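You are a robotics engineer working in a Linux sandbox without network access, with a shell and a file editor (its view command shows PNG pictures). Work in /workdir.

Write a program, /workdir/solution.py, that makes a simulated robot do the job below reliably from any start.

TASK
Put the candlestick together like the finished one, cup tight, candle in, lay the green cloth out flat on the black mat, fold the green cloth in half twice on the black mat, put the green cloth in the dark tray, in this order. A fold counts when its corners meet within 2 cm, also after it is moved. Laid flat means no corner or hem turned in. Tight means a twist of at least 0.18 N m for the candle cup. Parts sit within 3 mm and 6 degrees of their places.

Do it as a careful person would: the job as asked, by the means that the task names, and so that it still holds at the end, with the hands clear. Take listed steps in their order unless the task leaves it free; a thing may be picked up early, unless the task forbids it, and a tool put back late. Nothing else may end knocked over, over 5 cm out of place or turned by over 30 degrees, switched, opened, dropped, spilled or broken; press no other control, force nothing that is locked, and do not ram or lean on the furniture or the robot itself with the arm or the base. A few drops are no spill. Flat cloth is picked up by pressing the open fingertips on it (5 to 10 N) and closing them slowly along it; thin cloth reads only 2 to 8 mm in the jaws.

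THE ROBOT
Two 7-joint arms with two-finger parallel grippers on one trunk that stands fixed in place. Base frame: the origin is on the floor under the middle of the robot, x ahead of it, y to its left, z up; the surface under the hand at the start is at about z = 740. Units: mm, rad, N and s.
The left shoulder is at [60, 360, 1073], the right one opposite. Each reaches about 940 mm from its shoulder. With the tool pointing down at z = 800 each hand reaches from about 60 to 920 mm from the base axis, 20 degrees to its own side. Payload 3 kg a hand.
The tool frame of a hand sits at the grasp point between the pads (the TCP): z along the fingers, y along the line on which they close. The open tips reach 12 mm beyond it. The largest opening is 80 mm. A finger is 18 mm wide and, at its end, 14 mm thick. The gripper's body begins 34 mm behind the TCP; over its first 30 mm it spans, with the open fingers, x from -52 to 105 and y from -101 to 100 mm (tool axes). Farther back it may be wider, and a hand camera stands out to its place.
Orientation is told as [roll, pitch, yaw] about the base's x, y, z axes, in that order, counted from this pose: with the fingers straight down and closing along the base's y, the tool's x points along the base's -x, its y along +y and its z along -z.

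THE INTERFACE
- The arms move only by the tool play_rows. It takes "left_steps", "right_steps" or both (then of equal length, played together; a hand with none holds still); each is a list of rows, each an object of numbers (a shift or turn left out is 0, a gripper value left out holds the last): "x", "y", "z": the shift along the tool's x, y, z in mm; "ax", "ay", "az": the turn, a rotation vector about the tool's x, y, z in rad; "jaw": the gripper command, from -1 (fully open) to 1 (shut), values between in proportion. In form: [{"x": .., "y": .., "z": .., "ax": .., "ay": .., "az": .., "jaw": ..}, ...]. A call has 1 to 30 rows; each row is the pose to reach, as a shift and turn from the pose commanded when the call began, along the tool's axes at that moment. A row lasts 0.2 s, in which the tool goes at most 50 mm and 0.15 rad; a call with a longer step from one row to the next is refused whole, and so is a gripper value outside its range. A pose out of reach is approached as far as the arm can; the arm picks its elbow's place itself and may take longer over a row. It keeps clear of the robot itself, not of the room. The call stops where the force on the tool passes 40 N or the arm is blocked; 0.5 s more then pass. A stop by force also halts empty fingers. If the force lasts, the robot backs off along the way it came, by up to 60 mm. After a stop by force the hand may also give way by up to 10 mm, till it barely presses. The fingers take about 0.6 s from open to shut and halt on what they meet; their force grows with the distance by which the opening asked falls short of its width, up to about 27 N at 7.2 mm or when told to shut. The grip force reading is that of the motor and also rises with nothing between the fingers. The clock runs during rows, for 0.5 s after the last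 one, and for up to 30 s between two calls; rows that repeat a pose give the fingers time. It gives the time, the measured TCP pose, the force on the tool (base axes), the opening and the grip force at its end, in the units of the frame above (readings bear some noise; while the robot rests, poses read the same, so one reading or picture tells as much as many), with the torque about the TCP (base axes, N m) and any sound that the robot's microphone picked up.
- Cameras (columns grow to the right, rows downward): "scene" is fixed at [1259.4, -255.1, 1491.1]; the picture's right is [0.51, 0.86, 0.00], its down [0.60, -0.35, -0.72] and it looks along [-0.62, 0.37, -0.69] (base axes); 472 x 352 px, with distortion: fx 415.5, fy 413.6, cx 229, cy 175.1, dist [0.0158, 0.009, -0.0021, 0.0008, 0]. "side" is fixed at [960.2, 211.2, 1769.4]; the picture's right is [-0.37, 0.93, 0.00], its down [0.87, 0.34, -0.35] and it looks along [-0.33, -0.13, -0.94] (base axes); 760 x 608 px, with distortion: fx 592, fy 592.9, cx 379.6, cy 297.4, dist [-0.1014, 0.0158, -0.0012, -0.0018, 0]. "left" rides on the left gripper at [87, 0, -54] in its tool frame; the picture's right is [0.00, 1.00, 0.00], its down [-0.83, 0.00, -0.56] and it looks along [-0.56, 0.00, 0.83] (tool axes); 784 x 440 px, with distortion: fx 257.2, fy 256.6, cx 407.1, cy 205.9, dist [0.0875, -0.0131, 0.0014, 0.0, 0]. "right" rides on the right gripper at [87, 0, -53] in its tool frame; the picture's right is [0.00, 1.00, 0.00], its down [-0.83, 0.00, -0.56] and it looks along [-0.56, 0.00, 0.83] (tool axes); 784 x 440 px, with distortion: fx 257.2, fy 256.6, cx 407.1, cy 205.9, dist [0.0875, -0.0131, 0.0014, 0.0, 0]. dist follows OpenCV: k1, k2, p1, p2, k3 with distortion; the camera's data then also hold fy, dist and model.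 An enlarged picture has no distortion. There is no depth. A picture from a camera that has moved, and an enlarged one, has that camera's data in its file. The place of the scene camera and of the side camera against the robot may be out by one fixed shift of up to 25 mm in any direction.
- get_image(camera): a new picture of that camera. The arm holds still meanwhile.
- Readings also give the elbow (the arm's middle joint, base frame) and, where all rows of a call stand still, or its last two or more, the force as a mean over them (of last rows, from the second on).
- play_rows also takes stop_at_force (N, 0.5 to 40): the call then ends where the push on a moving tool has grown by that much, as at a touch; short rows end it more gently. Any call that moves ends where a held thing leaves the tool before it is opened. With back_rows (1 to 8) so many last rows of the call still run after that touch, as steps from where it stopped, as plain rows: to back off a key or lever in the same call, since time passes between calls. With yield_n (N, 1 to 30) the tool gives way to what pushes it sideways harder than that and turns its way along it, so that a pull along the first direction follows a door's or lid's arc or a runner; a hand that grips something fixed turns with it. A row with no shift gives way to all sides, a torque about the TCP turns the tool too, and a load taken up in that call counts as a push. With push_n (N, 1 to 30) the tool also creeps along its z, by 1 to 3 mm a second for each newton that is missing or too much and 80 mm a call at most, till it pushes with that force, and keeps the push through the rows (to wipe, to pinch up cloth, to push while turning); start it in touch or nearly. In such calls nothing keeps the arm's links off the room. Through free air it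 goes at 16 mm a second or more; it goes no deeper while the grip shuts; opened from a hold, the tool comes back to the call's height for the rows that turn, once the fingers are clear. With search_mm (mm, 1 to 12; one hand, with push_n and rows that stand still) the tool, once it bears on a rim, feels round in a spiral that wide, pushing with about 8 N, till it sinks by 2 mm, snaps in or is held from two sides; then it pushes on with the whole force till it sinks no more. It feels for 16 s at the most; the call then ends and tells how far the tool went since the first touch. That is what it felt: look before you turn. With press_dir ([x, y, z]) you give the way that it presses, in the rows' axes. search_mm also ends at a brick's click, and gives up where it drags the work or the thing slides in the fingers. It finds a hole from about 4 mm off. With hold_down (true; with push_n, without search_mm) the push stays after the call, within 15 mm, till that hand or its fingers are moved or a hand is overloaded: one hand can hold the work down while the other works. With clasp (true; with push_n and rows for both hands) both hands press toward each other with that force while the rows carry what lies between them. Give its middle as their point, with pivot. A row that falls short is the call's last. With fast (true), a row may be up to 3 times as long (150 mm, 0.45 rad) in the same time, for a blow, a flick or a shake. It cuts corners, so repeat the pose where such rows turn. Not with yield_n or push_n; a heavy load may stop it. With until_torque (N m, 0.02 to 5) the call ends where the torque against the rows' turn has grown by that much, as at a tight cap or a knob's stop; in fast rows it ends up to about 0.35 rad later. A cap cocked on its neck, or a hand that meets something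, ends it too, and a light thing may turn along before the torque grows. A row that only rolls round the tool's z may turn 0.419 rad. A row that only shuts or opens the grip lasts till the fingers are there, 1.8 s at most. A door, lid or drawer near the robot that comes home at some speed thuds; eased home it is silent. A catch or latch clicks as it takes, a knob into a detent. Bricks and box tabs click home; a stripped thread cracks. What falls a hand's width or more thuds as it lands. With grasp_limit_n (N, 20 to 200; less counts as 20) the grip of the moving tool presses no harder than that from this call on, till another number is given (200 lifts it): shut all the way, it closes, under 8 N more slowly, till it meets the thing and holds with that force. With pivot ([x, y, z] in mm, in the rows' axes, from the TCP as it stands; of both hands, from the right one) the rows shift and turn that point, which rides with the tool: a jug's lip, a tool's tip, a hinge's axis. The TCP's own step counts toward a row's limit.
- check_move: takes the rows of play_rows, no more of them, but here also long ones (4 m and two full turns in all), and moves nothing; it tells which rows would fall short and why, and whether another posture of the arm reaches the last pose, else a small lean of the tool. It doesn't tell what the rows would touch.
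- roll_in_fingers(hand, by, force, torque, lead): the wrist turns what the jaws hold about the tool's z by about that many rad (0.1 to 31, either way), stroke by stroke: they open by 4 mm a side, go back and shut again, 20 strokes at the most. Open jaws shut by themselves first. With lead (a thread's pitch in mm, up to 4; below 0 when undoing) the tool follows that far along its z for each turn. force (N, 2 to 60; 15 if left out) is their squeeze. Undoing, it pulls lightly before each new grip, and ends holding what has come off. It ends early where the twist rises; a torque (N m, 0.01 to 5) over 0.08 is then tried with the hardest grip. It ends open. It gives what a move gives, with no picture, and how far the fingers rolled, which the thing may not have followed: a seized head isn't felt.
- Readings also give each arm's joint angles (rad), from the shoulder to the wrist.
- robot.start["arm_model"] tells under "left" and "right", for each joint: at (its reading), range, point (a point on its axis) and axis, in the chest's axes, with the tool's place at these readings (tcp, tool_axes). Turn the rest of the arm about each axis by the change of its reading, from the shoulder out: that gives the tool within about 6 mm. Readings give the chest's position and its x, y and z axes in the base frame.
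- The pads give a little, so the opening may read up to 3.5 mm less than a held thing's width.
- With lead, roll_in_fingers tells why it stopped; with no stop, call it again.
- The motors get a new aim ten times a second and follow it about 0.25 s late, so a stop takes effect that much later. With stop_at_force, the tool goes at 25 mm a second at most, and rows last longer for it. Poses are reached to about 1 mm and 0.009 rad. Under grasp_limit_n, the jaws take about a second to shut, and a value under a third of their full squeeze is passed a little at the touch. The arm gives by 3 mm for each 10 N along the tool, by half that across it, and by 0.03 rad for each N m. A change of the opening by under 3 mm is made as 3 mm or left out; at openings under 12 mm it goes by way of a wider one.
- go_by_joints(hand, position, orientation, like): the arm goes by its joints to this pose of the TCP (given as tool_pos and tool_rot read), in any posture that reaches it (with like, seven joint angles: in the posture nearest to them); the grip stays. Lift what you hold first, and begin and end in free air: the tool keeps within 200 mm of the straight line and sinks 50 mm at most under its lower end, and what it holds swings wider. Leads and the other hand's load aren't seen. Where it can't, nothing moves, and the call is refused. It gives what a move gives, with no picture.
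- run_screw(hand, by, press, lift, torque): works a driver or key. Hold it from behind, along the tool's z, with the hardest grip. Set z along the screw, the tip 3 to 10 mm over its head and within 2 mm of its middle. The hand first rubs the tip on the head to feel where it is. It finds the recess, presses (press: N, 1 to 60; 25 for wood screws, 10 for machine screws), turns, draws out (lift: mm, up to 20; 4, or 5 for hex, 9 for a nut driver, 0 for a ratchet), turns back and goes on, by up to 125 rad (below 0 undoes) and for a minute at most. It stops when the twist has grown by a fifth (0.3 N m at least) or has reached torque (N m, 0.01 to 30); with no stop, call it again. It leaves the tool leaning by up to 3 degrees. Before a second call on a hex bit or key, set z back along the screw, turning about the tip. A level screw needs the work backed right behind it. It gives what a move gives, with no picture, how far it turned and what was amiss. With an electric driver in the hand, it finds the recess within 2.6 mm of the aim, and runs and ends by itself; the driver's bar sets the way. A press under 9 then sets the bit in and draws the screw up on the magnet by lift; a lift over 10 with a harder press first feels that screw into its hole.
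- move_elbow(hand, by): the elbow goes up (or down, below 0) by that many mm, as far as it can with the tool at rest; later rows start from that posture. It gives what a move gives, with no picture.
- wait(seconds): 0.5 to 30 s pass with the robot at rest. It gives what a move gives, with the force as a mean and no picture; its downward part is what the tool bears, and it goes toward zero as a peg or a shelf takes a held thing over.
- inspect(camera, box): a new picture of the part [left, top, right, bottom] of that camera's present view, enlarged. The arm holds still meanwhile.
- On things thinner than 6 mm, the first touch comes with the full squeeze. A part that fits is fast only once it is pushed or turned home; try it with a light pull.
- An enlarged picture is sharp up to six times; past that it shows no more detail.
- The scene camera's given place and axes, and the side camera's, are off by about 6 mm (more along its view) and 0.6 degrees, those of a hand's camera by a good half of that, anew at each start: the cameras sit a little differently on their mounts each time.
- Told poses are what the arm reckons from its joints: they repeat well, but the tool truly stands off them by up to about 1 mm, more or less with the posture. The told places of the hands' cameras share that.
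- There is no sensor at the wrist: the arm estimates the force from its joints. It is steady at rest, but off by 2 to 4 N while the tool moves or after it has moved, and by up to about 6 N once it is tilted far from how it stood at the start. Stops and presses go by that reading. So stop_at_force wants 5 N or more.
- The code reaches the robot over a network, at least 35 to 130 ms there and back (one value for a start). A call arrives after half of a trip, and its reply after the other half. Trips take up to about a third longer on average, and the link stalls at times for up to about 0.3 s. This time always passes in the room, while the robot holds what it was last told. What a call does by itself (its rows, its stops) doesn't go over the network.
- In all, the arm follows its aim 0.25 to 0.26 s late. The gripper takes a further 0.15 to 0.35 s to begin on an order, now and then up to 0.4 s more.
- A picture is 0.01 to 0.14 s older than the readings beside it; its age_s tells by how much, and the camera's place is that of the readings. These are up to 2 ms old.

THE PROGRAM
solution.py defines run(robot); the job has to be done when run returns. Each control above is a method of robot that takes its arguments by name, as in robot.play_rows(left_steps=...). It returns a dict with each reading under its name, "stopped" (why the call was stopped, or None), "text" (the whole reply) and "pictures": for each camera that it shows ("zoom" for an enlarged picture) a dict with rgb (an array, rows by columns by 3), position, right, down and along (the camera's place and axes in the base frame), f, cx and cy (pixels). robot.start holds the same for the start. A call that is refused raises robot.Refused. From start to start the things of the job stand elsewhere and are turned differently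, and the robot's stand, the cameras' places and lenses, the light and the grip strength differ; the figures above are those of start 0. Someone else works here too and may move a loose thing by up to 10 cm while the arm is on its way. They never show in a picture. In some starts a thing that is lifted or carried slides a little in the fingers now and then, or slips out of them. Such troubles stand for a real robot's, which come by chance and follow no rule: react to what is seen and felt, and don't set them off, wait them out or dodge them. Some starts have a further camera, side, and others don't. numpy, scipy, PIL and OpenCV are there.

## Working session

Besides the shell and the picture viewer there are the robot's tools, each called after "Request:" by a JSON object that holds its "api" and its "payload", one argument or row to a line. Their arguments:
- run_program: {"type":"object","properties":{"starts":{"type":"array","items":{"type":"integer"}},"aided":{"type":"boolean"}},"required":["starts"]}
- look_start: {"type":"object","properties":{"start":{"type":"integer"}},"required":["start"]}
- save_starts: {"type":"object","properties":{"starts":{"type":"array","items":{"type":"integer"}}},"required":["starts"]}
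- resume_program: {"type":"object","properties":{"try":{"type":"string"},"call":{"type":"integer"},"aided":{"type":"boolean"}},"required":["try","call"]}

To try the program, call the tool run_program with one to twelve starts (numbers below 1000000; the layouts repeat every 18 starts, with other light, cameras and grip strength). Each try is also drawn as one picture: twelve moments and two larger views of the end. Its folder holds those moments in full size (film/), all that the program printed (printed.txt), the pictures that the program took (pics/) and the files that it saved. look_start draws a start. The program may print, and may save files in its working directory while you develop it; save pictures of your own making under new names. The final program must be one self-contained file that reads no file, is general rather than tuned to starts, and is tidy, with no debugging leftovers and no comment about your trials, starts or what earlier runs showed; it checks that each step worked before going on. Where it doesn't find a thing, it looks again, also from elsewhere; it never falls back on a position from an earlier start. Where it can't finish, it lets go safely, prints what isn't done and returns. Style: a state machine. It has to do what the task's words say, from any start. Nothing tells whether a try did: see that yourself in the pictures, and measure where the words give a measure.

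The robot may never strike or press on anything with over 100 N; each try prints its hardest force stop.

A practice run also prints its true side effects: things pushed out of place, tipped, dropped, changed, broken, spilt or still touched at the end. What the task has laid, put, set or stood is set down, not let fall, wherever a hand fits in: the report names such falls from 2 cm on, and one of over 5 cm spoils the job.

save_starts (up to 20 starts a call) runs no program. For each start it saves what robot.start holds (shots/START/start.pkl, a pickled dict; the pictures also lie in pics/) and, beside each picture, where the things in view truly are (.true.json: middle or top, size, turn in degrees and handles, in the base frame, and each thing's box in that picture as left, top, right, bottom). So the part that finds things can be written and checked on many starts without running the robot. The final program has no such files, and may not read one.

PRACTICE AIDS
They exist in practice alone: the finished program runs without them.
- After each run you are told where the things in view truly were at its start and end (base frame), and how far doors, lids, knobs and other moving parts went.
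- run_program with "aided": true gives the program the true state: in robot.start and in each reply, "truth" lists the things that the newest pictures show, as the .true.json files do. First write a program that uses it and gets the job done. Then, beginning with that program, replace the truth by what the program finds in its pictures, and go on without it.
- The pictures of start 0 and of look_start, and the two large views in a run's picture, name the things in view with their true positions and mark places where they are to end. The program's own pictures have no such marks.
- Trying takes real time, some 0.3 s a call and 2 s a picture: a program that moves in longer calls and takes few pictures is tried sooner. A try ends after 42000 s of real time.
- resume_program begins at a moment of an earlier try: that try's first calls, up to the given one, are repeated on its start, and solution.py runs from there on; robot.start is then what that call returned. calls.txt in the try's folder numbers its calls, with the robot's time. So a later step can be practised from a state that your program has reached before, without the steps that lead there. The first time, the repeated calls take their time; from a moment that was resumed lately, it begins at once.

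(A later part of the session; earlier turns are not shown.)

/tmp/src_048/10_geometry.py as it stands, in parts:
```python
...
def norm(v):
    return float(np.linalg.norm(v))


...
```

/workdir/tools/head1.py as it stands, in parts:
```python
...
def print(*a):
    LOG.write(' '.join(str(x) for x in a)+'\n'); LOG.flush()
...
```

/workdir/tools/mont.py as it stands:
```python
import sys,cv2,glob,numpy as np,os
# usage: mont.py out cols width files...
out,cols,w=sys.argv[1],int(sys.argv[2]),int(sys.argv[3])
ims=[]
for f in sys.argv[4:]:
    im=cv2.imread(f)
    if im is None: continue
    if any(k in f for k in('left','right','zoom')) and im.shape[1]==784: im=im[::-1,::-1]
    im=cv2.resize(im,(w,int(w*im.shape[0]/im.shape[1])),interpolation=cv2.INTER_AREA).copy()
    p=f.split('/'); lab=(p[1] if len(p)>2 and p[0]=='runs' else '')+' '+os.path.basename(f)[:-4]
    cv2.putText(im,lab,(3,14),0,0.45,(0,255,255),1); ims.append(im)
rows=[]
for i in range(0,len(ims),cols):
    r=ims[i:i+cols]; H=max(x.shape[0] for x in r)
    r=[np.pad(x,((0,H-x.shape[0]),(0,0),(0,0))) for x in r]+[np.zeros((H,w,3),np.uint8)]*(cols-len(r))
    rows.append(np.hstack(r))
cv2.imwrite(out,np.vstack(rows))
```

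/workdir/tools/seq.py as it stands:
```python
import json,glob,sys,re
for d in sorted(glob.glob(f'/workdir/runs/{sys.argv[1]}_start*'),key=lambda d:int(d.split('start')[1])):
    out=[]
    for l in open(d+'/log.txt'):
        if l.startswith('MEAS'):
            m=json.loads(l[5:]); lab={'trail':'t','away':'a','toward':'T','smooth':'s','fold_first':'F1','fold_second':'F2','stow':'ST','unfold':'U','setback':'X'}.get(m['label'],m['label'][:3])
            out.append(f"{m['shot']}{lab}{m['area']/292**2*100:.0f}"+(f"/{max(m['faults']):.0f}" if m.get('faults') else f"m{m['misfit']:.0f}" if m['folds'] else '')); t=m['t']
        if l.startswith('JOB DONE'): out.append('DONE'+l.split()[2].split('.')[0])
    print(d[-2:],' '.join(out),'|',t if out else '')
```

Request:
{"api": "run_program", "payload": {
  "starts": [72,73,74,75,76,77,78,79,80,81,82,83]
}}

```text
start 72: the program ran to its end; ended at 704 s after 444 calls; force stops 0; side effects: none; picture: runs/048_start72/film.png
truly, at the start (base frame, mm): candlestick foot middle [786.0, -171.0, 810.0], turned -88.0 degrees; brass ball middle [637.0, -140.0, 753.0], turned -65.0 degrees; brass stem middle [710.0, -231.0, 765.0], turned -103.0 degrees; brass collar middle [877.0, -162.0, 748.0], turned -92.0 degrees; drip pan middle [631.0, -229.0, 748.0], turned -99.0 degrees; red candle middle [869.0, -250.0, 790.0], turned -60.0 degrees; candle cup middle [701.0, -284.0, 758.0], turned 167.0 degrees; green cloth middle [759.0, 109.0, 764.0], its own corners [[753.0, 122.0, 743.0], [726.0, 14.0, 744.0], [723.0, 123.0, 762.0], [767.0, 234.0, 743.0]], 20% lying open; black mat top [760.0, 90.0, 742.0], turned -90.0 degrees; dark tray top [755.0, 400.0, 745.0], turned -90.0 degrees; dark tray middle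 [755.0, 400.0, 752.0], turned -90.0 degrees; brass finial middle [655.0, -815.0, 759.0], turned 180.0 degrees; gong beam middle [686.0, -625.0, 749.0], turned -90.0 degrees
truly, at the end (base frame, mm): candlestick foot middle [610.0, -388.0, 810.0], turned -94.0 degrees; brass ball middle [610.0, -388.0, 781.0], turned -68.0 degrees; brass stem middle [610.0, -388.0, 819.0], turned -106.0 degrees; brass collar middle [610.0, -388.0, 852.0], turned -91.0 degrees; drip pan middle [610.0, -388.0, 868.0], turned -113.0 degrees; red candle middle [611.0, -388.0, 935.0], turned -59.0 degrees; candle cup middle [610.0, -388.0, 889.0], turned -172.0 degrees; green cloth middle [760.0, 397.0, 749.0], its own corners [[728.0, 305.0, 746.0], [721.0, 306.0, 749.0], [714.0, 307.0, 751.0], [717.0, 309.0, 753.0]], 27% lying open; black mat top [760.0, 90.0, 742.0], turned -90.0 degrees; dark tray top [755.0, 400.0, 745.0], turned -90.0 degrees; mallet rest middle [700.0, -382.0, 768.0], turned -90.0 degrees; mallet rest middle [700.0, -438.0, 768.0], turned -90.0 degrees; dark tray middle [755.0, 400.0, 752.0], turned -90.0 degrees; red crest middle [772.0, -410.0, 771.0], turned -90.0 degrees; gong post middle [850.0, -382.0, 857.0], turned -90.0 degrees; gong post middle [850.0, -438.0, 857.0], turned -90.0 degrees
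STAND_FOOT: the foot is not where it was

start 73: the program ran to its end; ended at 987 s after 578 calls; force stops 0; side effects: none; picture: runs/048_start73/film.png
truly, at the start (base frame, mm): candlestick foot middle [778.0, -172.0, 810.0], turned -103.0 degrees; brass ball middle [650.0, -143.0, 753.0], turned -101.0 degrees; brass stem middle [687.0, -215.0, 765.0], turned -78.0 degrees; brass collar middle [905.0, -157.0, 748.0], turned -72.0 degrees; drip pan middle [618.0, -212.0, 748.0], turned -103.0 degrees; red candle middle [770.0, -260.0, 790.0], turned -84.0 degrees; candle cup middle [784.0, -311.0, 758.0], turned -156.0 degrees; green cloth middle [759.0, 109.0, 764.0], its own corners [[753.0, 122.0, 743.0], [726.0, 14.0, 744.0], [723.0, 123.0, 762.0], [767.0, 234.0, 743.0]], 20% lying open; black mat top [760.0, 90.0, 742.0], turned -90.0 degrees; dark tray top [755.0, 400.0, 745.0], turned -90.0 degrees; mallet rest middle [700.0, -382.0, 768.0], turned -90.0 degrees; mallet rest middle [700.0, -438.0, 768.0], turned -90.0 degrees; dark tray middle [755.0, 400.0, 752.0], turned -90.0 degrees; red crest middle [772.0, -410.0, 771.0], turned -90.0 degrees; gong post middle [850.0, -382.0, 857.0], turned -90.0 degrees; drilled parts block middle [775.0, -410.0, 751.0], turned -90.0 degrees
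truly, at the end (base frame, mm): candlestick foot middle [624.0, -386.0, 810.0], turned -125.0 degrees; brass ball middle [624.0, -386.0, 781.0], turned -124.0 degrees; brass stem middle [624.0, -386.0, 819.0], turned -101.0 degrees; brass collar middle [624.0, -386.0, 852.0], turned -95.0 degrees; drip pan middle [624.0, -386.0, 868.0], turned -126.0 degrees; red candle middle [624.0, -386.0, 935.0], turned -83.0 degrees; candle cup middle [624.0, -386.0, 889.0], turned 83.0 degrees; green cloth middle [759.0, 395.0, 749.0], its own corners [[713.0, 308.0, 748.0], [727.0, 325.0, 747.0], [711.0, 309.0, 757.0], [707.0, 311.0, 754.0]], 27% lying open; black mat top [760.0, 90.0, 742.0], turned -90.0 degrees; dark tray top [755.0, 400.0, 745.0], turned -90.0 degrees; mallet rest middle [700.0, -382.0, 768.0], turned -90.0 degrees; mallet rest middle [700.0, -438.0, 768.0], turned -90.0 degrees; dark tray middle [755.0, 400.0, 752.0], turned -90.0 degrees; red crest middle [772.0, -410.0, 771.0], turned -90.0 degrees; gong post middle [850.0, -382.0, 857.0], turned -90.0 degrees; gong post middle [850.0, -438.0, 857.0], turned -90.0 degrees

start 74: the program ran to its end; ended at 737 s after 474 calls; force stops 0; side effects: none; picture: runs/048_start74/film.png
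truly, at the start (base frame, mm): candlestick foot middle [761.0, -153.0, 810.0], turned -91.0 degrees; brass ball middle [630.0, -135.0, 753.0], turned -76.0 degrees; brass stem middle [751.0, -244.0, 765.0], turned -60.0 degrees; brass collar middle [903.0, -137.0, 748.0], turned -90.0 degrees; drip pan middle [645.0, -264.0, 748.0], turned -109.0 degrees; red candle middle [841.0, -257.0, 790.0], turned -95.0 degrees; candle cup middle [920.0, -277.0, 758.0], turned -178.0 degrees; green cloth middle [759.0, 109.0, 764.0], its own corners [[753.0, 122.0, 743.0], [726.0, 15.0, 744.0], [723.0, 123.0, 762.0], [767.0, 234.0, 743.0]], 20% lying open; black mat top [760.0, 90.0, 742.0], turned -90.0 degrees; dark tray top [755.0, 400.0, 745.0], turned -90.0 degrees; dark tray middle [755.0, 400.0, 752.0], turned -90.0 degrees; mallet rest middle [700.0, -382.0, 768.0], turned -90.0 degrees; mallet rest middle [700.0, -438.0, 768.0], turned -90.0 degrees; gong post middle [850.0, -382.0, 857.0], turned -90.0 degrees; red crest middle [772.0, -410.0, 771.0], turned -90.0 degrees; gong post middle [850.0, -438.0, 857.0], turned -90.0 degrees
truly, at the end (base frame, mm): candlestick foot middle [613.0, -386.0, 810.0], turned -150.0 degrees; brass ball middle [612.0, -386.0, 781.0], turned -141.0 degrees; brass stem middle [613.0, -386.0, 819.0], turned -122.0 degrees; brass collar middle [613.0, -386.0, 852.0], turned -150.0 degrees; drip pan middle [613.0, -386.0, 868.0], turned -168.0 degrees; red candle middle [612.0, -386.0, 935.0], turned -95.0 degrees; candle cup middle [613.0, -386.0, 889.0], turned -108.0 degrees; green cloth middle [759.0, 396.0, 749.0], its own corners [[726.0, 305.0, 746.0], [721.0, 305.0, 750.0], [712.0, 308.0, 751.0], [715.0, 309.0, 753.0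]], 27% lying open; black mat top [760.0, 90.0, 742.0], turned -90.0 degrees; dark tray top [755.0, 400.0, 745.0], turned -90.0 degrees; mallet rest middle [700.0, -382.0, 768.0], turned -90.0 degrees; mallet rest middle [700.0, -438.0, 768.0], turned -90.0 degrees; dark tray middle [755.0, 400.0, 752.0], turned -90.0 degrees; red crest middle [772.0, -410.0, 771.0], turned -90.0 degrees; gong post middle [850.0, -382.0, 857.0], turned -89.0 degrees; gong post middle [850.0, -438.0, 857.0], turned -90.0 degrees
THREAD_PART: the collar is not where it was

start 75: the program ran to its end; ended at 3154 s after 1546 calls; force stops 0; side effects: none; picture: runs/048_start75/film.png
truly, at the start (base frame, mm): candlestick foot middle [750.0, -54.0, 810.0], turned -89.0 degrees; brass ball middle [649.0, -52.0, 753.0], turned -109.0 degrees; brass stem middle [724.0, -203.0, 765.0], turned -60.0 degrees; brass collar middle [846.0, -50.0, 748.0], turned -106.0 degrees; drip pan middle [632.0, -159.0, 748.0], turned -112.0 degrees; red candle middle [894.0, -57.0, 790.0], turned -68.0 degrees; candle cup middle [754.0, -148.0, 758.0], turned -166.0 degrees; green cloth middle [759.0, 209.0, 764.0], its own corners [[753.0, 222.0, 743.0], [726.0, 114.0, 744.0], [723.0, 223.0, 762.0], [767.0, 334.0, 743.0]], 20% lying open; black mat top [760.0, 190.0, 742.0], turned -90.0 degrees; dark tray top [755.0, 500.0, 745.0], turned -90.0 degrees; mallet rest middle [700.0, -282.0, 768.0], turned -90.0 degrees; gong post middle [850.0, -282.0, 857.0], turned -90.0 degrees; mallet rest middle [700.0, -338.0, 768.0], turned -90.0 degrees; red crest middle [772.0, -310.0, 771.0], turned -90.0 degrees; gong post middle [850.0, -338.0, 857.0], turned -90.0 degrees;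 drilled parts block middle [775.0, -310.0, 751.0], turned -90.0 degrees
truly, at the end (base frame, mm): candlestick foot middle [609.0, -285.0, 810.0], turned -99.0 degrees; brass ball middle [609.0, -285.0, 781.0], turned -122.0 degrees; brass stem middle [609.0, -284.0, 819.0], turned -70.0 degrees; brass collar middle [609.0, -285.0, 852.0], turned -116.0 degrees; drip pan middle [609.0, -284.0, 868.0], turned -122.0 degrees; red candle middle [609.0, -285.0, 935.0], turned -68.0 degrees; candle cup middle [609.0, -285.0, 889.0], turned -179.0 degrees; green cloth middle [664.0, 132.0, 751.0], its own corners [[552.0, 172.0, 742.0], [637.0, 30.0, 746.0], [605.0, 37.0, 743.0], [558.0, 144.0, 753.0]], 34% lying open; black mat top [760.0, 190.0, 742.0], turned -90.0 degrees; dark tray top [755.0, 500.0, 745.0], turned -90.0 degrees; mallet rest middle [700.0, -282.0, 768.0], turned -90.0 degrees; mallet rest middle [700.0, -338.0, 768.0], turned -90.0 degrees; dark tray middle [755.0, 500.0, 752.0], turned -90.0 degrees; red crest middle [772.0, -310.0, 771.0], turned -90.0 degrees; gong post middle [850.0, -282.0, 857.0], turned -90.0 degrees; gong post middle [850.0, -338.0, 857.0], turned -90.0 degrees
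SPREAD: the hands were stopped while they carried the cloth
Not done as asked: lay the green cloth out flat; fold the green cloth twice; put the green cloth in the dark tray.

start 76: the program ran to its end; ended at 684 s after 418 calls; force stops 0; side effects: none; picture: runs/048_start76/film.png
truly, at the start (base frame, mm): candlestick foot middle [802.0, -175.0, 810.0], turned -93.0 degrees; brass ball middle [597.0, -134.0, 753.0], turned -108.0 degrees; brass stem middle [730.0, -310.0, 765.0], turned -113.0 degrees; brass collar middle [882.0, -125.0, 748.0], turned -80.0 degrees; drip pan middle [675.0, -161.0, 748.0], turned -59.0 degrees; red candle middle [907.0, -193.0, 790.0], turned -119.0 degrees; candle cup middle [805.0, -271.0, 758.0], turned -169.0 degrees; green cloth middle [759.0, 109.0, 764.0], its own corners [[753.0, 122.0, 743.0], [726.0, 14.0, 744.0], [723.0, 123.0, 762.0], [767.0, 234.0, 743.0]], 20% lying open; black mat top [760.0, 90.0, 742.0], turned -90.0 degrees; dark tray top [755.0, 400.0, 745.0], turned -90.0 degrees; mallet rest middle [700.0, -382.0, 768.0], turned -90.0 degrees; mallet rest middle [700.0, -438.0, 768.0], turned -90.0 degrees; gong post middle [850.0, -382.0, 857.0], turned -90.0 degrees; red crest middle [772.0, -410.0, 771.0], turned -90.0 degrees; drilled parts block middle [775.0, -410.0, 751.0], turned -90.0 degrees; gong post middle [850.0, -438.0, 857.0], turned -90.0 degrees
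truly, at the end (base frame, mm): candlestick foot middle [613.0, -388.0, 810.0], turned -106.0 degrees; brass ball middle [612.0, -388.0, 781.0], turned -120.0 degrees; brass stem middle [613.0, -388.0, 819.0], turned -125.0 degrees; brass collar middle [613.0, -388.0, 852.0], turned -92.0 degrees; drip pan middle [613.0, -388.0, 868.0], turned -73.0 degrees; red candle middle [613.0, -388.0, 935.0], turned -120.0 degrees; candle cup middle [613.0, -388.0, 889.0], turned 165.0 degrees; green cloth middle [755.0, 399.0, 749.0], its own corners [[715.0, 308.0, 747.0], [708.0, 311.0, 749.0], [702.0, 314.0, 748.0], [705.0, 316.0, 753.0]], 27% lying open; black mat top [760.0, 90.0, 742.0], turned -90.0 degrees; dark tray top [755.0, 400.0, 745.0], turned -90.0 degrees; mallet rest middle [700.0, -382.0, 768.0], turned -90.0 degrees; mallet rest middle [700.0, -438.0, 768.0], turned -90.0 degrees; dark tray middle [755.0, 400.0, 752.0], turned -90.0 degrees; red crest middle [772.0, -410.0, 771.0], turned -90.0 degrees; gong post middle [850.0, -382.0, 857.0], turned -90.0 degrees; gong post middle [850.0, -438.0, 857.0], turned -90.0 degrees

start 77: the program ran to its end; ended at 1125 s after 632 calls; force stops 0; side effects: none; picture: runs/048_start77/film.png
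truly, at the start (base frame, mm): candlestick foot middle [792.0, -161.0, 810.0], turned -88.0 degrees; brass ball middle [597.0, -129.0, 753.0], turned -91.0 degrees; brass stem middle [745.0, -264.0, 765.0], turned -63.0 degrees; brass collar middle [886.0, -165.0, 748.0], turned -97.0 degrees; drip pan middle [641.0, -238.0, 748.0], turned -123.0 degrees; red candle middle [935.0, -218.0, 790.0], turned -104.0 degrees; candle cup middle [819.0, -266.0, 758.0], turned -153.0 degrees; green cloth middle [759.0, 109.0, 764.0], its own corners [[753.0, 122.0, 743.0], [726.0, 15.0, 744.0], [723.0, 123.0, 762.0], [767.0, 234.0, 743.0]], 20% lying open; black mat top [760.0, 90.0, 742.0], turned -90.0 degrees; dark tray top [755.0, 400.0, 745.0], turned -90.0 degrees; gong post middle [850.0, -382.0, 857.0], turned -90.0 degrees; mallet rest middle [700.0, -382.0, 768.0], turned -90.0 degrees; gong post middle [850.0, -438.0, 857.0], turned -90.0 degrees; mallet rest middle [700.0, -438.0, 768.0], turned -90.0 degrees; red crest middle [772.0, -410.0, 771.0], turned -90.0 degrees; drilled parts block middle [775.0, -410.0, 751.0], turned -90.0 degrees
truly, at the end (base frame, mm): candlestick foot middle [610.0, -388.0, 810.0], turned -105.0 degrees; brass ball middle [610.0, -388.0, 781.0], turned -87.0 degrees; brass stem middle [610.0, -388.0, 819.0], turned -77.0 degrees; brass collar middle [610.0, -388.0, 852.0], turned -110.0 degrees; drip pan middle [610.0, -388.0, 868.0], turned -138.0 degrees; red candle middle [610.0, -389.0, 935.0], turned -105.0 degrees; candle cup middle [610.0, -388.0, 889.0], turned -141.0 degrees; green cloth middle [752.0, 399.0, 749.0], its own corners [[697.0, 318.0, 756.0], [700.0, 318.0, 757.0], [706.0, 314.0, 754.0], [699.0,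 315.0, 754.0]], 26% lying open; black mat top [760.0, 90.0, 742.0], turned -90.0 degrees; dark tray top [755.0, 400.0, 745.0], turned -90.0 degrees; mallet rest middle [700.0, -382.0, 768.0], turned -90.0 degrees; mallet rest middle [700.0, -438.0, 768.0], turned -90.0 degrees; dark tray middle [755.0, 400.0, 752.0], turned -90.0 degrees; red crest middle [772.0, -410.0, 771.0], turned -90.0 degrees; gong post middle [850.0, -382.0, 857.0], turned -90.0 degrees; gong post middle [850.0, -438.0, 857.0], turned -90.0 degrees
THREAD_PART: the ball slipped out of the fingers
THREAD_PART: the collar slipped out of the fingers
SPREAD: the fingers closed on nothing

start 78: the program ran to its end; ended at 709 s after 426 calls; force stops 0; side effects: none; picture: runs/048_start78/film.png
truly, at the start (base frame, mm): candlestick foot middle [776.0, -167.0, 810.0], turned -98.0 degrees; brass ball middle [605.0, -139.0, 753.0], turned -121.0 degrees; brass stem middle [718.0, -300.0, 765.0], turned -96.0 degrees; brass collar middle [921.0, -166.0, 748.0], turned -104.0 degrees; drip pan middle [635.0, -209.0, 748.0], turned -96.0 degrees; red candle middle [770.0, -255.0, 790.0], turned -113.0 degrees; candle cup middle [700.0, -254.0, 758.0], turned -177.0 degrees; green cloth middle [759.0, 109.0, 764.0], its own corners [[753.0, 122.0, 743.0], [726.0, 14.0, 744.0], [723.0, 123.0, 762.0], [767.0, 234.0, 743.0]], 20% lying open; black mat top [760.0, 90.0, 742.0], turned -90.0 degrees; dark tray top [755.0, 400.0, 745.0], turned -90.0 degrees; dark tray middle [755.0, 400.0, 752.0], turned -90.0 degrees; mallet rest middle [700.0, -382.0, 768.0], turned -90.0 degrees; mallet rest middle [700.0, -438.0, 768.0], turned -90.0 degrees; gong post middle [850.0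, -382.0, 857.0], turned -90.0 degrees; red crest middle [772.0, -410.0, 771.0], turned -90.0 degrees; drilled parts block middle [775.0, -410.0, 751.0], turned -90.0 degrees
truly, at the end (base frame, mm): candlestick foot middle [611.0, -390.0, 810.0], turned -108.0 degrees; brass ball middle [611.0, -390.0, 781.0], turned -128.0 degrees; brass stem middle [612.0, -390.0, 819.0], turned -104.0 degrees; brass collar middle [611.0, -390.0, 852.0], turned -120.0 degrees; drip pan middle [611.0, -390.0, 868.0], turned -104.0 degrees; red candle middle [611.0, -391.0, 935.0], turned -113.0 degrees; candle cup middle [611.0, -390.0, 889.0], turned -65.0 degrees; green cloth middle [756.0, 397.0, 749.0], its own corners [[706.0, 310.0, 746.0], [717.0, 310.0, 746.0], [712.0, 310.0, 754.0], [705.0, 309.0, 749.0]], 26% lying open; black mat top [760.0, 90.0, 742.0], turned -90.0 degrees; dark tray top [755.0, 400.0, 745.0], turned -90.0 degrees; mallet rest middle [700.0, -382.0, 768.0], turned -90.0 degrees; mallet rest middle [700.0, -438.0, 768.0], turned -90.0 degrees; dark tray middle [755.0, 400.0, 752.0], turned -90.0 degrees; red crest middle [772.0, -410.0, 771.0], turned -90.0 degrees; gong post middle [850.0, -382.0, 857.0], turned -90.0 degrees; gong post middle [850.0, -438.0, 857.0], turned -90.0 degrees

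start 79: the program ran to its end; ended at 748 s after 455 calls; force stops 0; side effects: none; picture: runs/048_start79/film.png
truly, at the start (base frame, mm): candlestick foot middle [788.0, -171.0, 810.0], turned -104.0 degrees; brass ball middle [604.0, -146.0, 753.0], turned -73.0 degrees; brass stem middle [658.0, -173.0, 765.0], turned -86.0 degrees; brass collar middle [881.0, -145.0, 748.0], turned -109.0 degrees; drip pan middle [611.0, -259.0, 748.0], turned -108.0 degrees; red candle middle [929.0, -175.0, 790.0], turned -50.0 degrees; candle cup middle [768.0, -292.0, 758.0], turned -173.0 degrees; green cloth middle [759.0, 109.0, 764.0], its own corners [[753.0, 122.0, 743.0], [726.0, 14.0, 744.0], [723.0, 123.0, 762.0], [767.0, 234.0, 743.0]], 20% lying open; black mat top [760.0, 90.0, 742.0], turned -90.0 degrees; dark tray top [755.0, 400.0, 745.0], turned -90.0 degrees; mallet rest middle [700.0, -382.0, 768.0], turned -90.0 degrees; mallet rest middle [700.0, -438.0, 768.0], turned -90.0 degrees; red crest middle [772.0, -410.0, 771.0], turned -90.0 degrees; gong post middle [850.0, -382.0, 857.0], turned -90.0 degrees; drilled parts block middle [775.0, -410.0, 751.0], turned -90.0 degrees; gong post middle [850.0, -438.0, 857.0], turned -90.0 degrees
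truly, at the end (base frame, mm): candlestick foot middle [613.0, -383.0, 810.0], turned -152.0 degrees; brass ball middle [613.0, -384.0, 781.0], turned -121.0 degrees; brass stem middle [613.0, -383.0, 819.0], turned -134.0 degrees; brass collar middle [613.0, -383.0, 852.0], turned -155.0 degrees; drip pan middle [613.0, -383.0, 868.0], turned -154.0 degrees; red candle middle [613.0, -383.0, 935.0], turned -51.0 degrees; candle cup middle [613.0, -383.0, 889.0], turned -5.0 degrees; green cloth middle [765.0, 388.0, 749.0], its own corners [[724.0, 298.0, 746.0], [737.0, 296.0, 750.0], [729.0, 297.0, 758.0], [721.0, 298.0, 749.0]], 26% lying open; black mat top [760.0, 90.0, 742.0], turned -90.0 degrees; dark tray top [755.0, 400.0, 745.0], turned -90.0 degrees; mallet rest middle [700.0, -382.0, 768.0], turned -90.0 degrees; mallet rest middle [700.0, -438.0, 768.0], turned -90.0 degrees; dark tray middle [755.0, 400.0, 752.0], turned -90.0 degrees; red crest middle [772.0, -410.0, 771.0], turned -90.0 degrees; gong post middle [850.0, -382.0, 857.0], turned -90.0 degrees; gong post middle [850.0, -438.0, 857.0], turned -90.0 degrees

start 80: the program ran to its end; ended at 1698 s after 918 calls; force stops 0; side effects: none; picture: runs/048_start80/film.png
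truly, at the start (base frame, mm): candlestick foot middle [783.0, -178.0, 810.0], turned -88.0 degrees; brass ball middle [670.0, -135.0, 753.0], turned -76.0 degrees; brass stem middle [682.0, -235.0, 765.0], turned -89.0 degrees; brass collar middle [867.0, -145.0, 748.0], turned -85.0 degrees; drip pan middle [607.0, -235.0, 748.0], turned -105.0 degrees; red candle middle [861.0, -258.0, 790.0], turned -101.0 degrees; candle cup middle [692.0, -297.0, 758.0], turned -163.0 degrees; green cloth middle [759.0, 109.0, 764.0], its own corners [[753.0, 122.0, 743.0], [726.0, 14.0, 744.0], [723.0, 123.0, 762.0], [767.0, 234.0, 743.0]], 20% lying open; black mat top [760.0, 90.0, 742.0], turned -90.0 degrees; dark tray top [755.0, 400.0, 745.0], turned -90.0 degrees; mallet rest middle [700.0, -382.0, 768.0], turned -90.0 degrees; dark tray middle [755.0, 400.0, 752.0], turned -90.0 degrees; mallet rest middle [700.0, -438.0, 768.0], turned -90.0 degrees; gong post middle [850.0, -382.0, 857.0], turned -90.0 degrees; red crest middle [772.0, -410.0, 771.0], turned -90.0 degrees; gong post middle [850.0, -438.0, 857.0], turned -90.0 degrees
truly, at the end (base frame, mm): candlestick foot middle [608.0, -390.0, 810.0], turned -104.0 degrees; brass ball middle [608.0, -390.0, 781.0], turned -95.0 degrees; brass stem middle [608.0, -390.0, 819.0], turned -104.0 degrees; brass collar middle [608.0, -390.0, 852.0], turned -102.0 degrees; drip pan middle [608.0, -390.0, 868.0], turned -123.0 degrees; red candle middle [608.0, -390.0, 935.0], turned -105.0 degrees; candle cup middle [608.0, -390.0, 889.0], turned 54.0 degrees; green cloth middle [748.0, 403.0, 750.0], its own corners [[694.0, 320.0, 749.0], [696.0, 326.0, 754.0], [691.0, 324.0, 750.0], [688.0, 327.0, 746.0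]], 26% lying open; black mat top [760.0, 90.0, 742.0], turned -90.0 degrees; dark tray top [755.0, 400.0, 745.0], turned -90.0 degrees; mallet rest middle [700.0, -382.0, 768.0], turned -90.0 degrees; mallet rest middle [700.0, -438.0, 768.0], turned -90.0 degrees; dark tray middle [755.0, 400.0, 752.0], turned -90.0 degrees; red crest middle [772.0, -410.0, 771.0], turned -90.0 degrees; gong post middle [850.0, -382.0, 857.0], turned -90.0 degrees; gong post middle [850.0, -438.0, 857.0], turned -90.0 degrees
THREAD_PART: the drip pan is not where it was

start 81: the program ran to its end; ended at 737 s after 491 calls; force stops 0; side effects: none; picture: runs/048_start81/film.png
truly, at the start (base frame, mm): candlestick foot middle [794.0, -160.0, 810.0], turned -96.0 degrees; brass ball middle [637.0, -141.0, 753.0], turned -94.0 degrees; brass stem middle [701.0, -277.0, 765.0], turned -103.0 degrees; brass collar middle [916.0, -131.0, 748.0], turned -125.0 degrees; drip pan middle [655.0, -218.0, 748.0], turned -83.0 degrees; red candle middle [854.0, -245.0, 790.0], turned -60.0 degrees; candle cup middle [791.0, -248.0, 758.0], turned 146.0 degrees; green cloth middle [759.0, 109.0, 764.0], its own corners [[753.0, 122.0, 743.0], [726.0, 15.0, 744.0], [723.0, 123.0, 762.0], [767.0, 234.0, 743.0]], 20% lying open; black mat top [760.0, 90.0, 742.0], turned -90.0 degrees; dark tray top [755.0, 400.0, 745.0], turned -90.0 degrees; mallet rest middle [700.0, -382.0, 768.0], turned -90.0 degrees; mallet rest middle [700.0, -438.0, 768.0], turned -90.0 degrees; gong post middle [850.0, -382.0, 857.0], turned -90.0 degrees; red crest middle [772.0, -410.0, 771.0], turned -90.0 degrees; gong post middle [850.0, -438.0, 857.0], turned -90.0 degrees;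 drilled parts block middle [775.0, -410.0, 751.0], turned -90.0 degrees
truly, at the end (base frame, mm): candlestick foot middle [611.0, -380.0, 810.0], turned -173.0 degrees; brass ball middle [611.0, -381.0, 781.0], turned -171.0 degrees; brass stem middle [612.0, -380.0, 819.0], turned -179.0 degrees; brass collar middle [612.0, -380.0, 852.0], turned 160.0 degrees; drip pan middle [612.0, -380.0, 868.0], turned -162.0 degrees; red candle middle [611.0, -380.0, 935.0], turned -60.0 degrees; candle cup middle [611.0, -380.0, 889.0], turned 74.0 degrees; green cloth middle [755.0, 404.0, 749.0], its own corners [[703.0, 318.0, 749.0], [714.0, 317.0, 746.0], [705.0, 322.0, 759.0], [699.0, 318.0, 751.0]], 26% lying open; black mat top [760.0, 90.0, 742.0], turned -90.0 degrees; dark tray top [755.0, 400.0, 745.0], turned -90.0 degrees; mallet rest middle [700.0, -382.0, 768.0], turned -90.0 degrees; mallet rest middle [700.0, -438.0, 768.0], turned -90.0 degrees; dark tray middle [755.0, 400.0, 752.0], turned -90.0 degrees; red crest middle [772.0, -410.0, 771.0], turned -90.0 degrees; gong post middle [850.0, -382.0, 857.0], turned -90.0 degrees; gong post middle [850.0, -438.0, 857.0], turned -90.0 degrees
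STAND_FOOT: the foot is not where it was

start 82: the program ran to its end; ended at 1651 s after 888 calls; force stops 0; side effects: none; picture: runs/048_start82/film.png
truly, at the start (base frame, mm): candlestick foot middle [795.0, -171.0, 810.0], turned -98.0 degrees; brass ball middle [695.0, -154.0, 753.0], turned -121.0 degrees; brass stem middle [716.0, -270.0, 765.0], turned -54.0 degrees; brass collar middle [907.0, -149.0, 748.0], turned -98.0 degrees; drip pan middle [631.0, -263.0, 748.0], turned -104.0 degrees; red candle middle [909.0, -249.0, 790.0], turned -89.0 degrees; candle cup middle [810.0, -291.0, 758.0], turned 163.0 degrees; green cloth middle [759.0, 109.0, 764.0], its own corners [[753.0, 122.0, 743.0], [726.0, 14.0, 744.0], [723.0, 123.0, 762.0], [767.0, 234.0, 743.0]], 20% lying open; black mat top [760.0, 90.0, 742.0], turned -90.0 degrees; dark tray top [755.0, 400.0, 745.0], turned -90.0 degrees; mallet rest middle [700.0, -382.0, 768.0], turned -90.0 degrees; mallet rest middle [700.0, -438.0, 768.0], turned -90.0 degrees
truly, at the end (base frame, mm): candlestick foot middle [607.0, -389.0, 810.0], turned -128.0 degrees; brass ball middle [608.0, -388.0, 781.0], turned -153.0 degrees; brass stem middle [607.0, -388.0, 819.0], turned -83.0 degrees; brass collar middle [608.0, -389.0, 852.0], turned -125.0 degrees; drip pan middle [608.0, -389.0, 868.0], turned -132.0 degrees; red candle middle [608.0, -389.0, 935.0], turned -89.0 degrees; candle cup middle [607.0, -389.0, 889.0], turned 28.0 degrees; green cloth middle [752.0, 402.0, 749.0], its own corners [[702.0, 315.0, 746.0], [710.0, 311.0, 746.0], [710.0, 319.0, 761.0], [699.0, 321.0, 748.0]], 27% lying open; black mat top [760.0, 90.0, 742.0], turned -90.0 degrees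; dark tray top [755.0, 400.0, 745.0], turned -90.0 degrees; mallet rest middle [700.0, -382.0, 768.0], turned -90.0 degrees; mallet rest middle [700.0, -438.0, 768.0], turned -90.0 degrees; dark tray middle [755.0, 400.0, 752.0], turned -90.0 degrees; red crest middle [772.0, -410.0, 771.0], turned -90.0 degrees; gong post middle [850.0, -382.0, 857.0], turned -90.0 degrees; gong post middle [850.0, -438.0, 857.0], turned -90.0 degrees
THREAD_PART: the ball is not where it was
SPREAD: the way down to the cloth was blocked

start 83: the program ran to its end; ended at 2544 s after 1319 calls; force stops 0; side effects: none; picture: runs/048_start83/film.png
truly, at the start (base frame, mm): candlestick foot middle [790.0, -165.0, 810.0], turned -101.0 degrees; brass ball middle [588.0, -130.0, 753.0], turned -102.0 degrees; brass stem middle [677.0, -268.0, 765.0], turned -57.0 degrees; brass collar middle [921.0, -164.0, 748.0], turned -98.0 degrees; drip pan middle [601.0, -223.0, 748.0], turned -75.0 degrees; red candle middle [821.0, -280.0, 790.0], turned -84.0 degrees; candle cup middle [684.0, -201.0, 758.0], turned -141.0 degrees; green cloth middle [759.0, 109.0, 764.0], its own corners [[753.0, 122.0, 743.0], [726.0, 15.0, 744.0], [723.0, 123.0, 762.0], [767.0, 234.0, 743.0]], 20% lying open; black mat top [760.0, 90.0, 742.0], turned -90.0 degrees; dark tray top [755.0, 400.0, 745.0], turned -90.0 degrees; mallet rest middle [700.0, -382.0, 768.0], turned -90.0 degrees; dark tray middle [755.0, 400.0, 752.0], turned -90.0 degrees; mallet rest middle [700.0, -438.0, 768.0], turned -90.0 degrees; red crest middle [772.0, -410.0, 771.0], turned -90.0 degrees; drilled parts block middle [775.0, -410.0, 751.0], turned -90.0 degrees; gong post middle [850.0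, -382.0, 857.0], turned -90.0 degrees
truly, at the end (base frame, mm): candlestick foot middle [632.0, -382.0, 810.0], turned 170.0 degrees; brass ball middle [632.0, -383.0, 781.0], turned 166.0 degrees; brass stem middle [632.0, -382.0, 819.0], turned -147.0 degrees; brass collar middle [632.0, -382.0, 852.0], turned 155.0 degrees; drip pan middle [632.0, -382.0, 868.0], turned -173.0 degrees; red candle middle [632.0, -382.0, 935.0], turned -84.0 degrees; candle cup middle [632.0, -382.0, 889.0], turned 91.0 degrees; green cloth middle [746.0, 400.0, 753.0], its own corners [[697.0, 324.0, 769.0], [701.0, 320.0, 754.0], [667.0, 336.0, 748.0], [699.0, 332.0, 760.0]], 26% lying open; black mat top [760.0, 90.0, 742.0], turned -90.0 degrees; dark tray top [755.0, 400.0, 745.0], turned -90.0 degrees; mallet rest middle [703.0, -383.0, 768.0], turned -90.0 degrees; mallet rest middle [703.0, -439.0, 768.0], turned -90.0 degrees; dark tray middle [755.0, 400.0, 752.0], turned -90.0 degrees; red crest middle [775.0, -411.0, 771.0], turned -90.0 degrees; gong post middle [853.0, -383.0, 857.0], turned -90.0 degrees; gong post middle [853.0, -439.0, 857.0], turned -90.0 degrees
STAND_FOOT: the foot is not where it was
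SPREAD: the hands were stopped while they carried the cloth
SPREAD: the hands were stopped while they carried the cloth
SPREAD: the fingers closed on nothing
SPREAD: the fingers closed on nothing
SPREAD: the hands were stopped while they carried the cloth
Not done as asked: fold the green cloth twice.
```

```bash
cd /workdir; cat > tools/final.py <<'E'
import sys,itertools,numpy as np
def D(c): return max(np.linalg.norm(np.subtract(a,b)) for a,b in itertools.combinations(c,2))
def D2(c): return max(np.linalg.norm(np.subtract(a,b)[:2]) for a,b in itertools.combinations(c,2))
import json
for l in sys.stdin:
    k,c=l.split(' ',1); c=json.loads(c); print(k,round(D(c),1),round(D2(c),1))
E
python tools/final.py <<'E'
72 [[728.0, 305.0, 746.0], [721.0, 306.0, 749.0], [714.0, 307.0, 751.0], [717.0, 309.0, 753.0]]
73 [[713.0, 308.0, 748.0], [727.0, 325.0, 747.0], [711.0, 309.0, 757.0], [707.0, 311.0, 754.0]]
74 [[726.0, 305.0, 746.0], [721.0, 305.0, 750.0], [712.0, 308.0, 751.0], [715.0, 309.0, 753.0]]
76 [[715.0, 308.0, 747.0], [708.0, 311.0, 749.0], [702.0, 314.0, 748.0], [705.0, 316.0, 753.0]]
77 [[697.0, 318.0, 756.0], [700.0, 318.0, 757.0], [706.0, 314.0, 754.0], [699.0, 315.0, 754.0]]
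78 [[706.0, 310.0, 746.0], [717.0, 310.0, 746.0], [712.0, 310.0, 754.0], [705.0, 309.0, 749.0]]
79 [[724.0, 298.0, 746.0], [737.0, 296.0, 750.0], [729.0, 297.0, 758.0], [721.0, 298.0, 749.0]]
80 [[694.0, 320.0, 749.0], [696.0, 326.0, 754.0], [691.0, 324.0, 750.0], [688.0, 327.0, 746.0]]
81 [[703.0, 318.0, 749.0], [714.0, 317.0, 746.0], [705.0, 322.0, 759.0], [699.0, 318.0, 751.0]]
82 [[702.0, 315.0, 746.0], [710.0, 311.0, 746.0], [710.0, 319.0, 761.0], [699.0, 321.0, 748.0]]
83 [[697.0, 324.0, 769.0], [701.0, 320.0, 754.0], [667.0, 336.0, 748.0], [699.0, 332.0, 760.0]]
E
python tools/seq.py 048; for k in 75 83 80 82; do tail -2 runs/048_start$k/log.txt | cut -c1-120; done
```

```text
72 15.0 14.1
73 25.4 24.4
74 15.2 14.3
76 14.4 14.3
77 10.0 9.8
78 12.4 12.0
79 16.2 16.1
80 11.4 9.2
81 16.6 15.0
82 17.5 14.9
83 38.5 37.6
72 1jud20 2t30 3a61 4T100/9 5s101/7 6F152m10 7F227m4 8ST27m8 | 702.4
73 1jud20 2t31 3a35 4t41 5a74 6T97/15 7s97/18 8a93/25 9s93/24 10T99/17 11s101/17 12a102/8 13F151m5 14F227m8 15ST27m5 | 985.3
74 1jud20 2t32 3a64 4T100/11 5s101/9 6F153m9 7F227m7 8ST27m11 | 735.7
75 1jud20 2t38 3a76 4T96/31 5a101/9 6T98/17 7s100/15 8a98/40 9T101/8 10F152m7 11F227m5 12U27 13t32 14t31 15t28 16a100/13 17T95/37 18a92/50 19T94/30 20s97/27 21a100/12 22T95/24 23s96/16 24a97/16 25T94/21 26s96/22 27a87 28T96/19 29s97/18 30a98/17 31s98/15 32T96/22 33s97/22 34a98/18 35T96/13 36s96/12 37a88 38T98/20 39s98/20 40a101/24 41T97/13 42s98/15 43a100/13 44T98/14 45s99/11 46F155m12 47F239m95 48U31 49X30 50a43 51t41 52a58 53a73 54a79 55t29 56a38 57t36 58T83 59a101/16 60a100/13 61s102/19 62F153m24 | 3094.6
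76 1jud20 2t31 3a68 4T99/12 5s101/4 6F152m8 7F227m4 8ST27m12 | 682.2
77 1jud20 2t25 3t33 4a54 5X51 6t31 7t34 8a50 9a75 10T98/13 11s98/14 12a101/7 13T99/10 14s101/7 15a99/6 16F152m6 17F227m4 18ST27m5 | 1123.3
78 1jud20 2t31 3a39 4T71 5a100/10 6s102/7 7F151m5 8F227m7 9ST27m8 | 706.9
79 1jud20 2t32 3a74 4T98/16 5s100/10 6F151m9 7F227m5 8ST27m10 | 746.0
80 1jud20 2t34 3a51 4a52 5a74 6T97/12 7s97/15 8a99/24 9s99/7 10T99/10 11s99/11 12F152m9 13F231m17 14U25 15t21 16t35 17a45 18a67 19a91/39 20s92/31 21t34 22a36 23t33 24a83 25T95/19 26s96/20 27a96/28 28s98/12 29F152m3 30F226m5 31ST26m7 | 1695.9
81 1jud20 2t34 3a50 4T97/15 5a101/6 6F152m6 7F227m8 8ST27m9 | 735.4
82 1jud20 2t31 3a54 4a101/27 5T100/23 6s103/5 7F152m10 8F228m14 9U37 10a39 11t35 12a40 13a36 14a40 15a27 16t29 17a30 18t37 19a52 20X52 21a74 22T96/31 23a100/15 24T101/24 25s101/24 26a103/6 27F152m7 28F226m7 29s26m6 30ST27m12 | 1649.5
83 1jud20 2t35 3a67 4X92/48 5X42 6X42 7a61 8t35 9a52 10t39 11a55 12t30 13a40 14X38 15a68 16a96/37 17T97/14 18s97/17 19a99/11 20s99/8 21F151m7 22F227m12 23U33 24a78 25T96/34 26s97/30 27a99/9 28s99/10 29F151m9 30F226m10 31U28 32t38 33a46 34X88 35T99/10 36s99/8 37F151m6 38F226m9 39U25 40t36 41a71 42T98/17 43s99/15 44a99/14 45s100/11 46T97/24 47s99/24 48a100/11 49s100/8 50F152m5 51F228m30 52ST26m32 | 2541.8
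  #1546 play_rows {} t=3153.7 rt=14999 |l n10 [528.9, 499.7, 1060.1] [0.002, -0.006, -1.569] F[-0.6, 1.5, 2.2] T[-0.45, 
JOB END 3153.7 {'put the candlestick together': True, 'lay the green cloth out flat': np.False_, 'fold the green cloth t
  #1319 play_rows {} t=2543.5 rt=12152 |l n4 [529.7, 400.0, 1061.1] [0.0, 0.003, -3.14] F[1.1, 0.2, -2.1] T[0.15, -0.06,
JOB END 2543.5 {'put the candlestick together': True, 'lay the green cloth out flat': np.True_, 'fold the green cloth tw
  #918 play_rows {} t=1697.7 rt=7292 |l n4 [530.4, 398.7, 1060.2] [0.004, 0.007, 3.136] F[-1.9, -0.2, 0.0] T[-0.04, -0.4
JOB END 1697.7 {'put the candlestick together': True, 'lay the green cloth out flat': np.True_, 'fold the green cloth tw
  #888 play_rows {} t=1651.4 rt=7326 |l n4 [530.3, 399.1, 1061.1] [0.0, 0.003, -3.14] F[0.8, 0.0, -0.3] T[-0.02, 0.2, 0.
JOB END 1651.4 {'put the candlestick together': True, 'lay the green cloth out flat': np.True_, 'fold the green cloth tw
```

```bash
cd /workdir; d=runs/048_start73; python tools/mont.py view/a.png 4 480 $d/top_12.png $d/top_13.png $d/top_14.png $d/top_15.png runs/048_start75/top_09.png runs/048_start75/top_10.png runs/048_start75/top_11.png runs/048_start75/top_12.png; grep -h "^MEAS\|^STANDING\|^closed" $d/log.txt | tail -10 | cut -c1-330; echo; grep -h "STANDING" runs/048_start*/log.txt | tr '\n' ' '; grep "^MEAS" runs/048_start75/log.txt | sed -n 11p
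```

```text
MEAS {"label": "smooth", "n": 486, "shot": 11, "t": 806.3, "folds": 0, "sides": [295.9, 293.4, 295.2, 296.8], "gaps": [3.3, 8.7, -0.9, 1.4], "area": 86074, "pts": [[616.9, -75.6], [911.9, -53.1], [896.0, 239.9], [601.4, 220.9]], "misfit": 14.0, "faults": [8.1, 16.7, 4.0, 2.2], "corners": null, "open": null}
closed {'left': (2.3, 35.2), 'right': (2.3, 35.2)}
MEAS {"label": "away", "n": 505, "shot": 12, "t": 845.2, "folds": 0, "sides": [291.4, 291.7, 286.8, 297.8], "gaps": [5.0, 1.3, -3.7, 1.8], "area": 86620, "pts": [[608.3, -77.5], [899.5, -68.9], [888.1, 222.5], [601.3, 220.2]], "misfit": 7.9, "faults": [7.5, 4.8, 4.7, 3.9], "corners": null, "open": null}
closed {'left': (2.1, 34.8), 'right': (2.3, 35.0)}
MEAS {"label": "fold_first", "n": 523, "shot": 13, "t": 885.0, "folds": 1, "sides": [144.7, 297.6, 146.3, 299.0], "gaps": [2.0, -0.4, -1.3, 1.5], "area": 43836, "pts": [[604.7, -64.5], [749.3, -63.6], [747.1, 234.0], [600.8, 234.4]], "misfit": 5.3, "faults": null, "corners": null, "open": null}
closed {'left': (3.2, 35.0)}
STANDING 5.6
MEAS {"label": "fold_second", "n": 551, "shot": 14, "t": 941.1, "folds": 2, "sides": [151.2, 144.5, 152.3, 154.4], "gaps": [2.5, -1.8, -0.8, 4.5], "area": 22993, "pts": [[627.1, 6.4], [777.4, 22.8], [764.2, 166.7], [612.1, 160.1]], "misfit": 7.5, "faults": null, "corners": null, "open": null}
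closed {'left': (3.7, 34.8)}
MEAS {"label": "stow", "n": 577, "shot": 15, "t": 985.3, "folds": 2, "sides": [153.1, 147.1, 149.7, 152.1], "gaps": [2.3, 0.6, 2.8, 2.1], "area": 22947, "pts": [[709.9, 304.4], [855.6, 351.7], [807.7, 490.7], [663.8, 449.3]], "misfit": 4.9, "faults": null, "corners": null, "open": null}

STANDING 2.2 STANDING 5.6 STANDING 1.6 STANDING 2.8 STANDING 6.0 STANDING 3.7 STANDING 5.1 STANDING 1.4 STANDING 7.8 STANDING 14.2 STANDING 8.5 MEAS {"label": "fold_second", "n": 485, "shot": 11, "t": 832.3, "folds": 2, "sides": [150.1, 149.4, 152.8, 151.8], "gaps": [2.7, -0.8, 1.6, 2.8], "area": 23030, "pts": [[628.6, 4.0], [777.6, 22.7], [760.2, 171.1], [608.2, 154.5]], "misfit": 4.6, "faults": null, "corners": null, "open": null}
```

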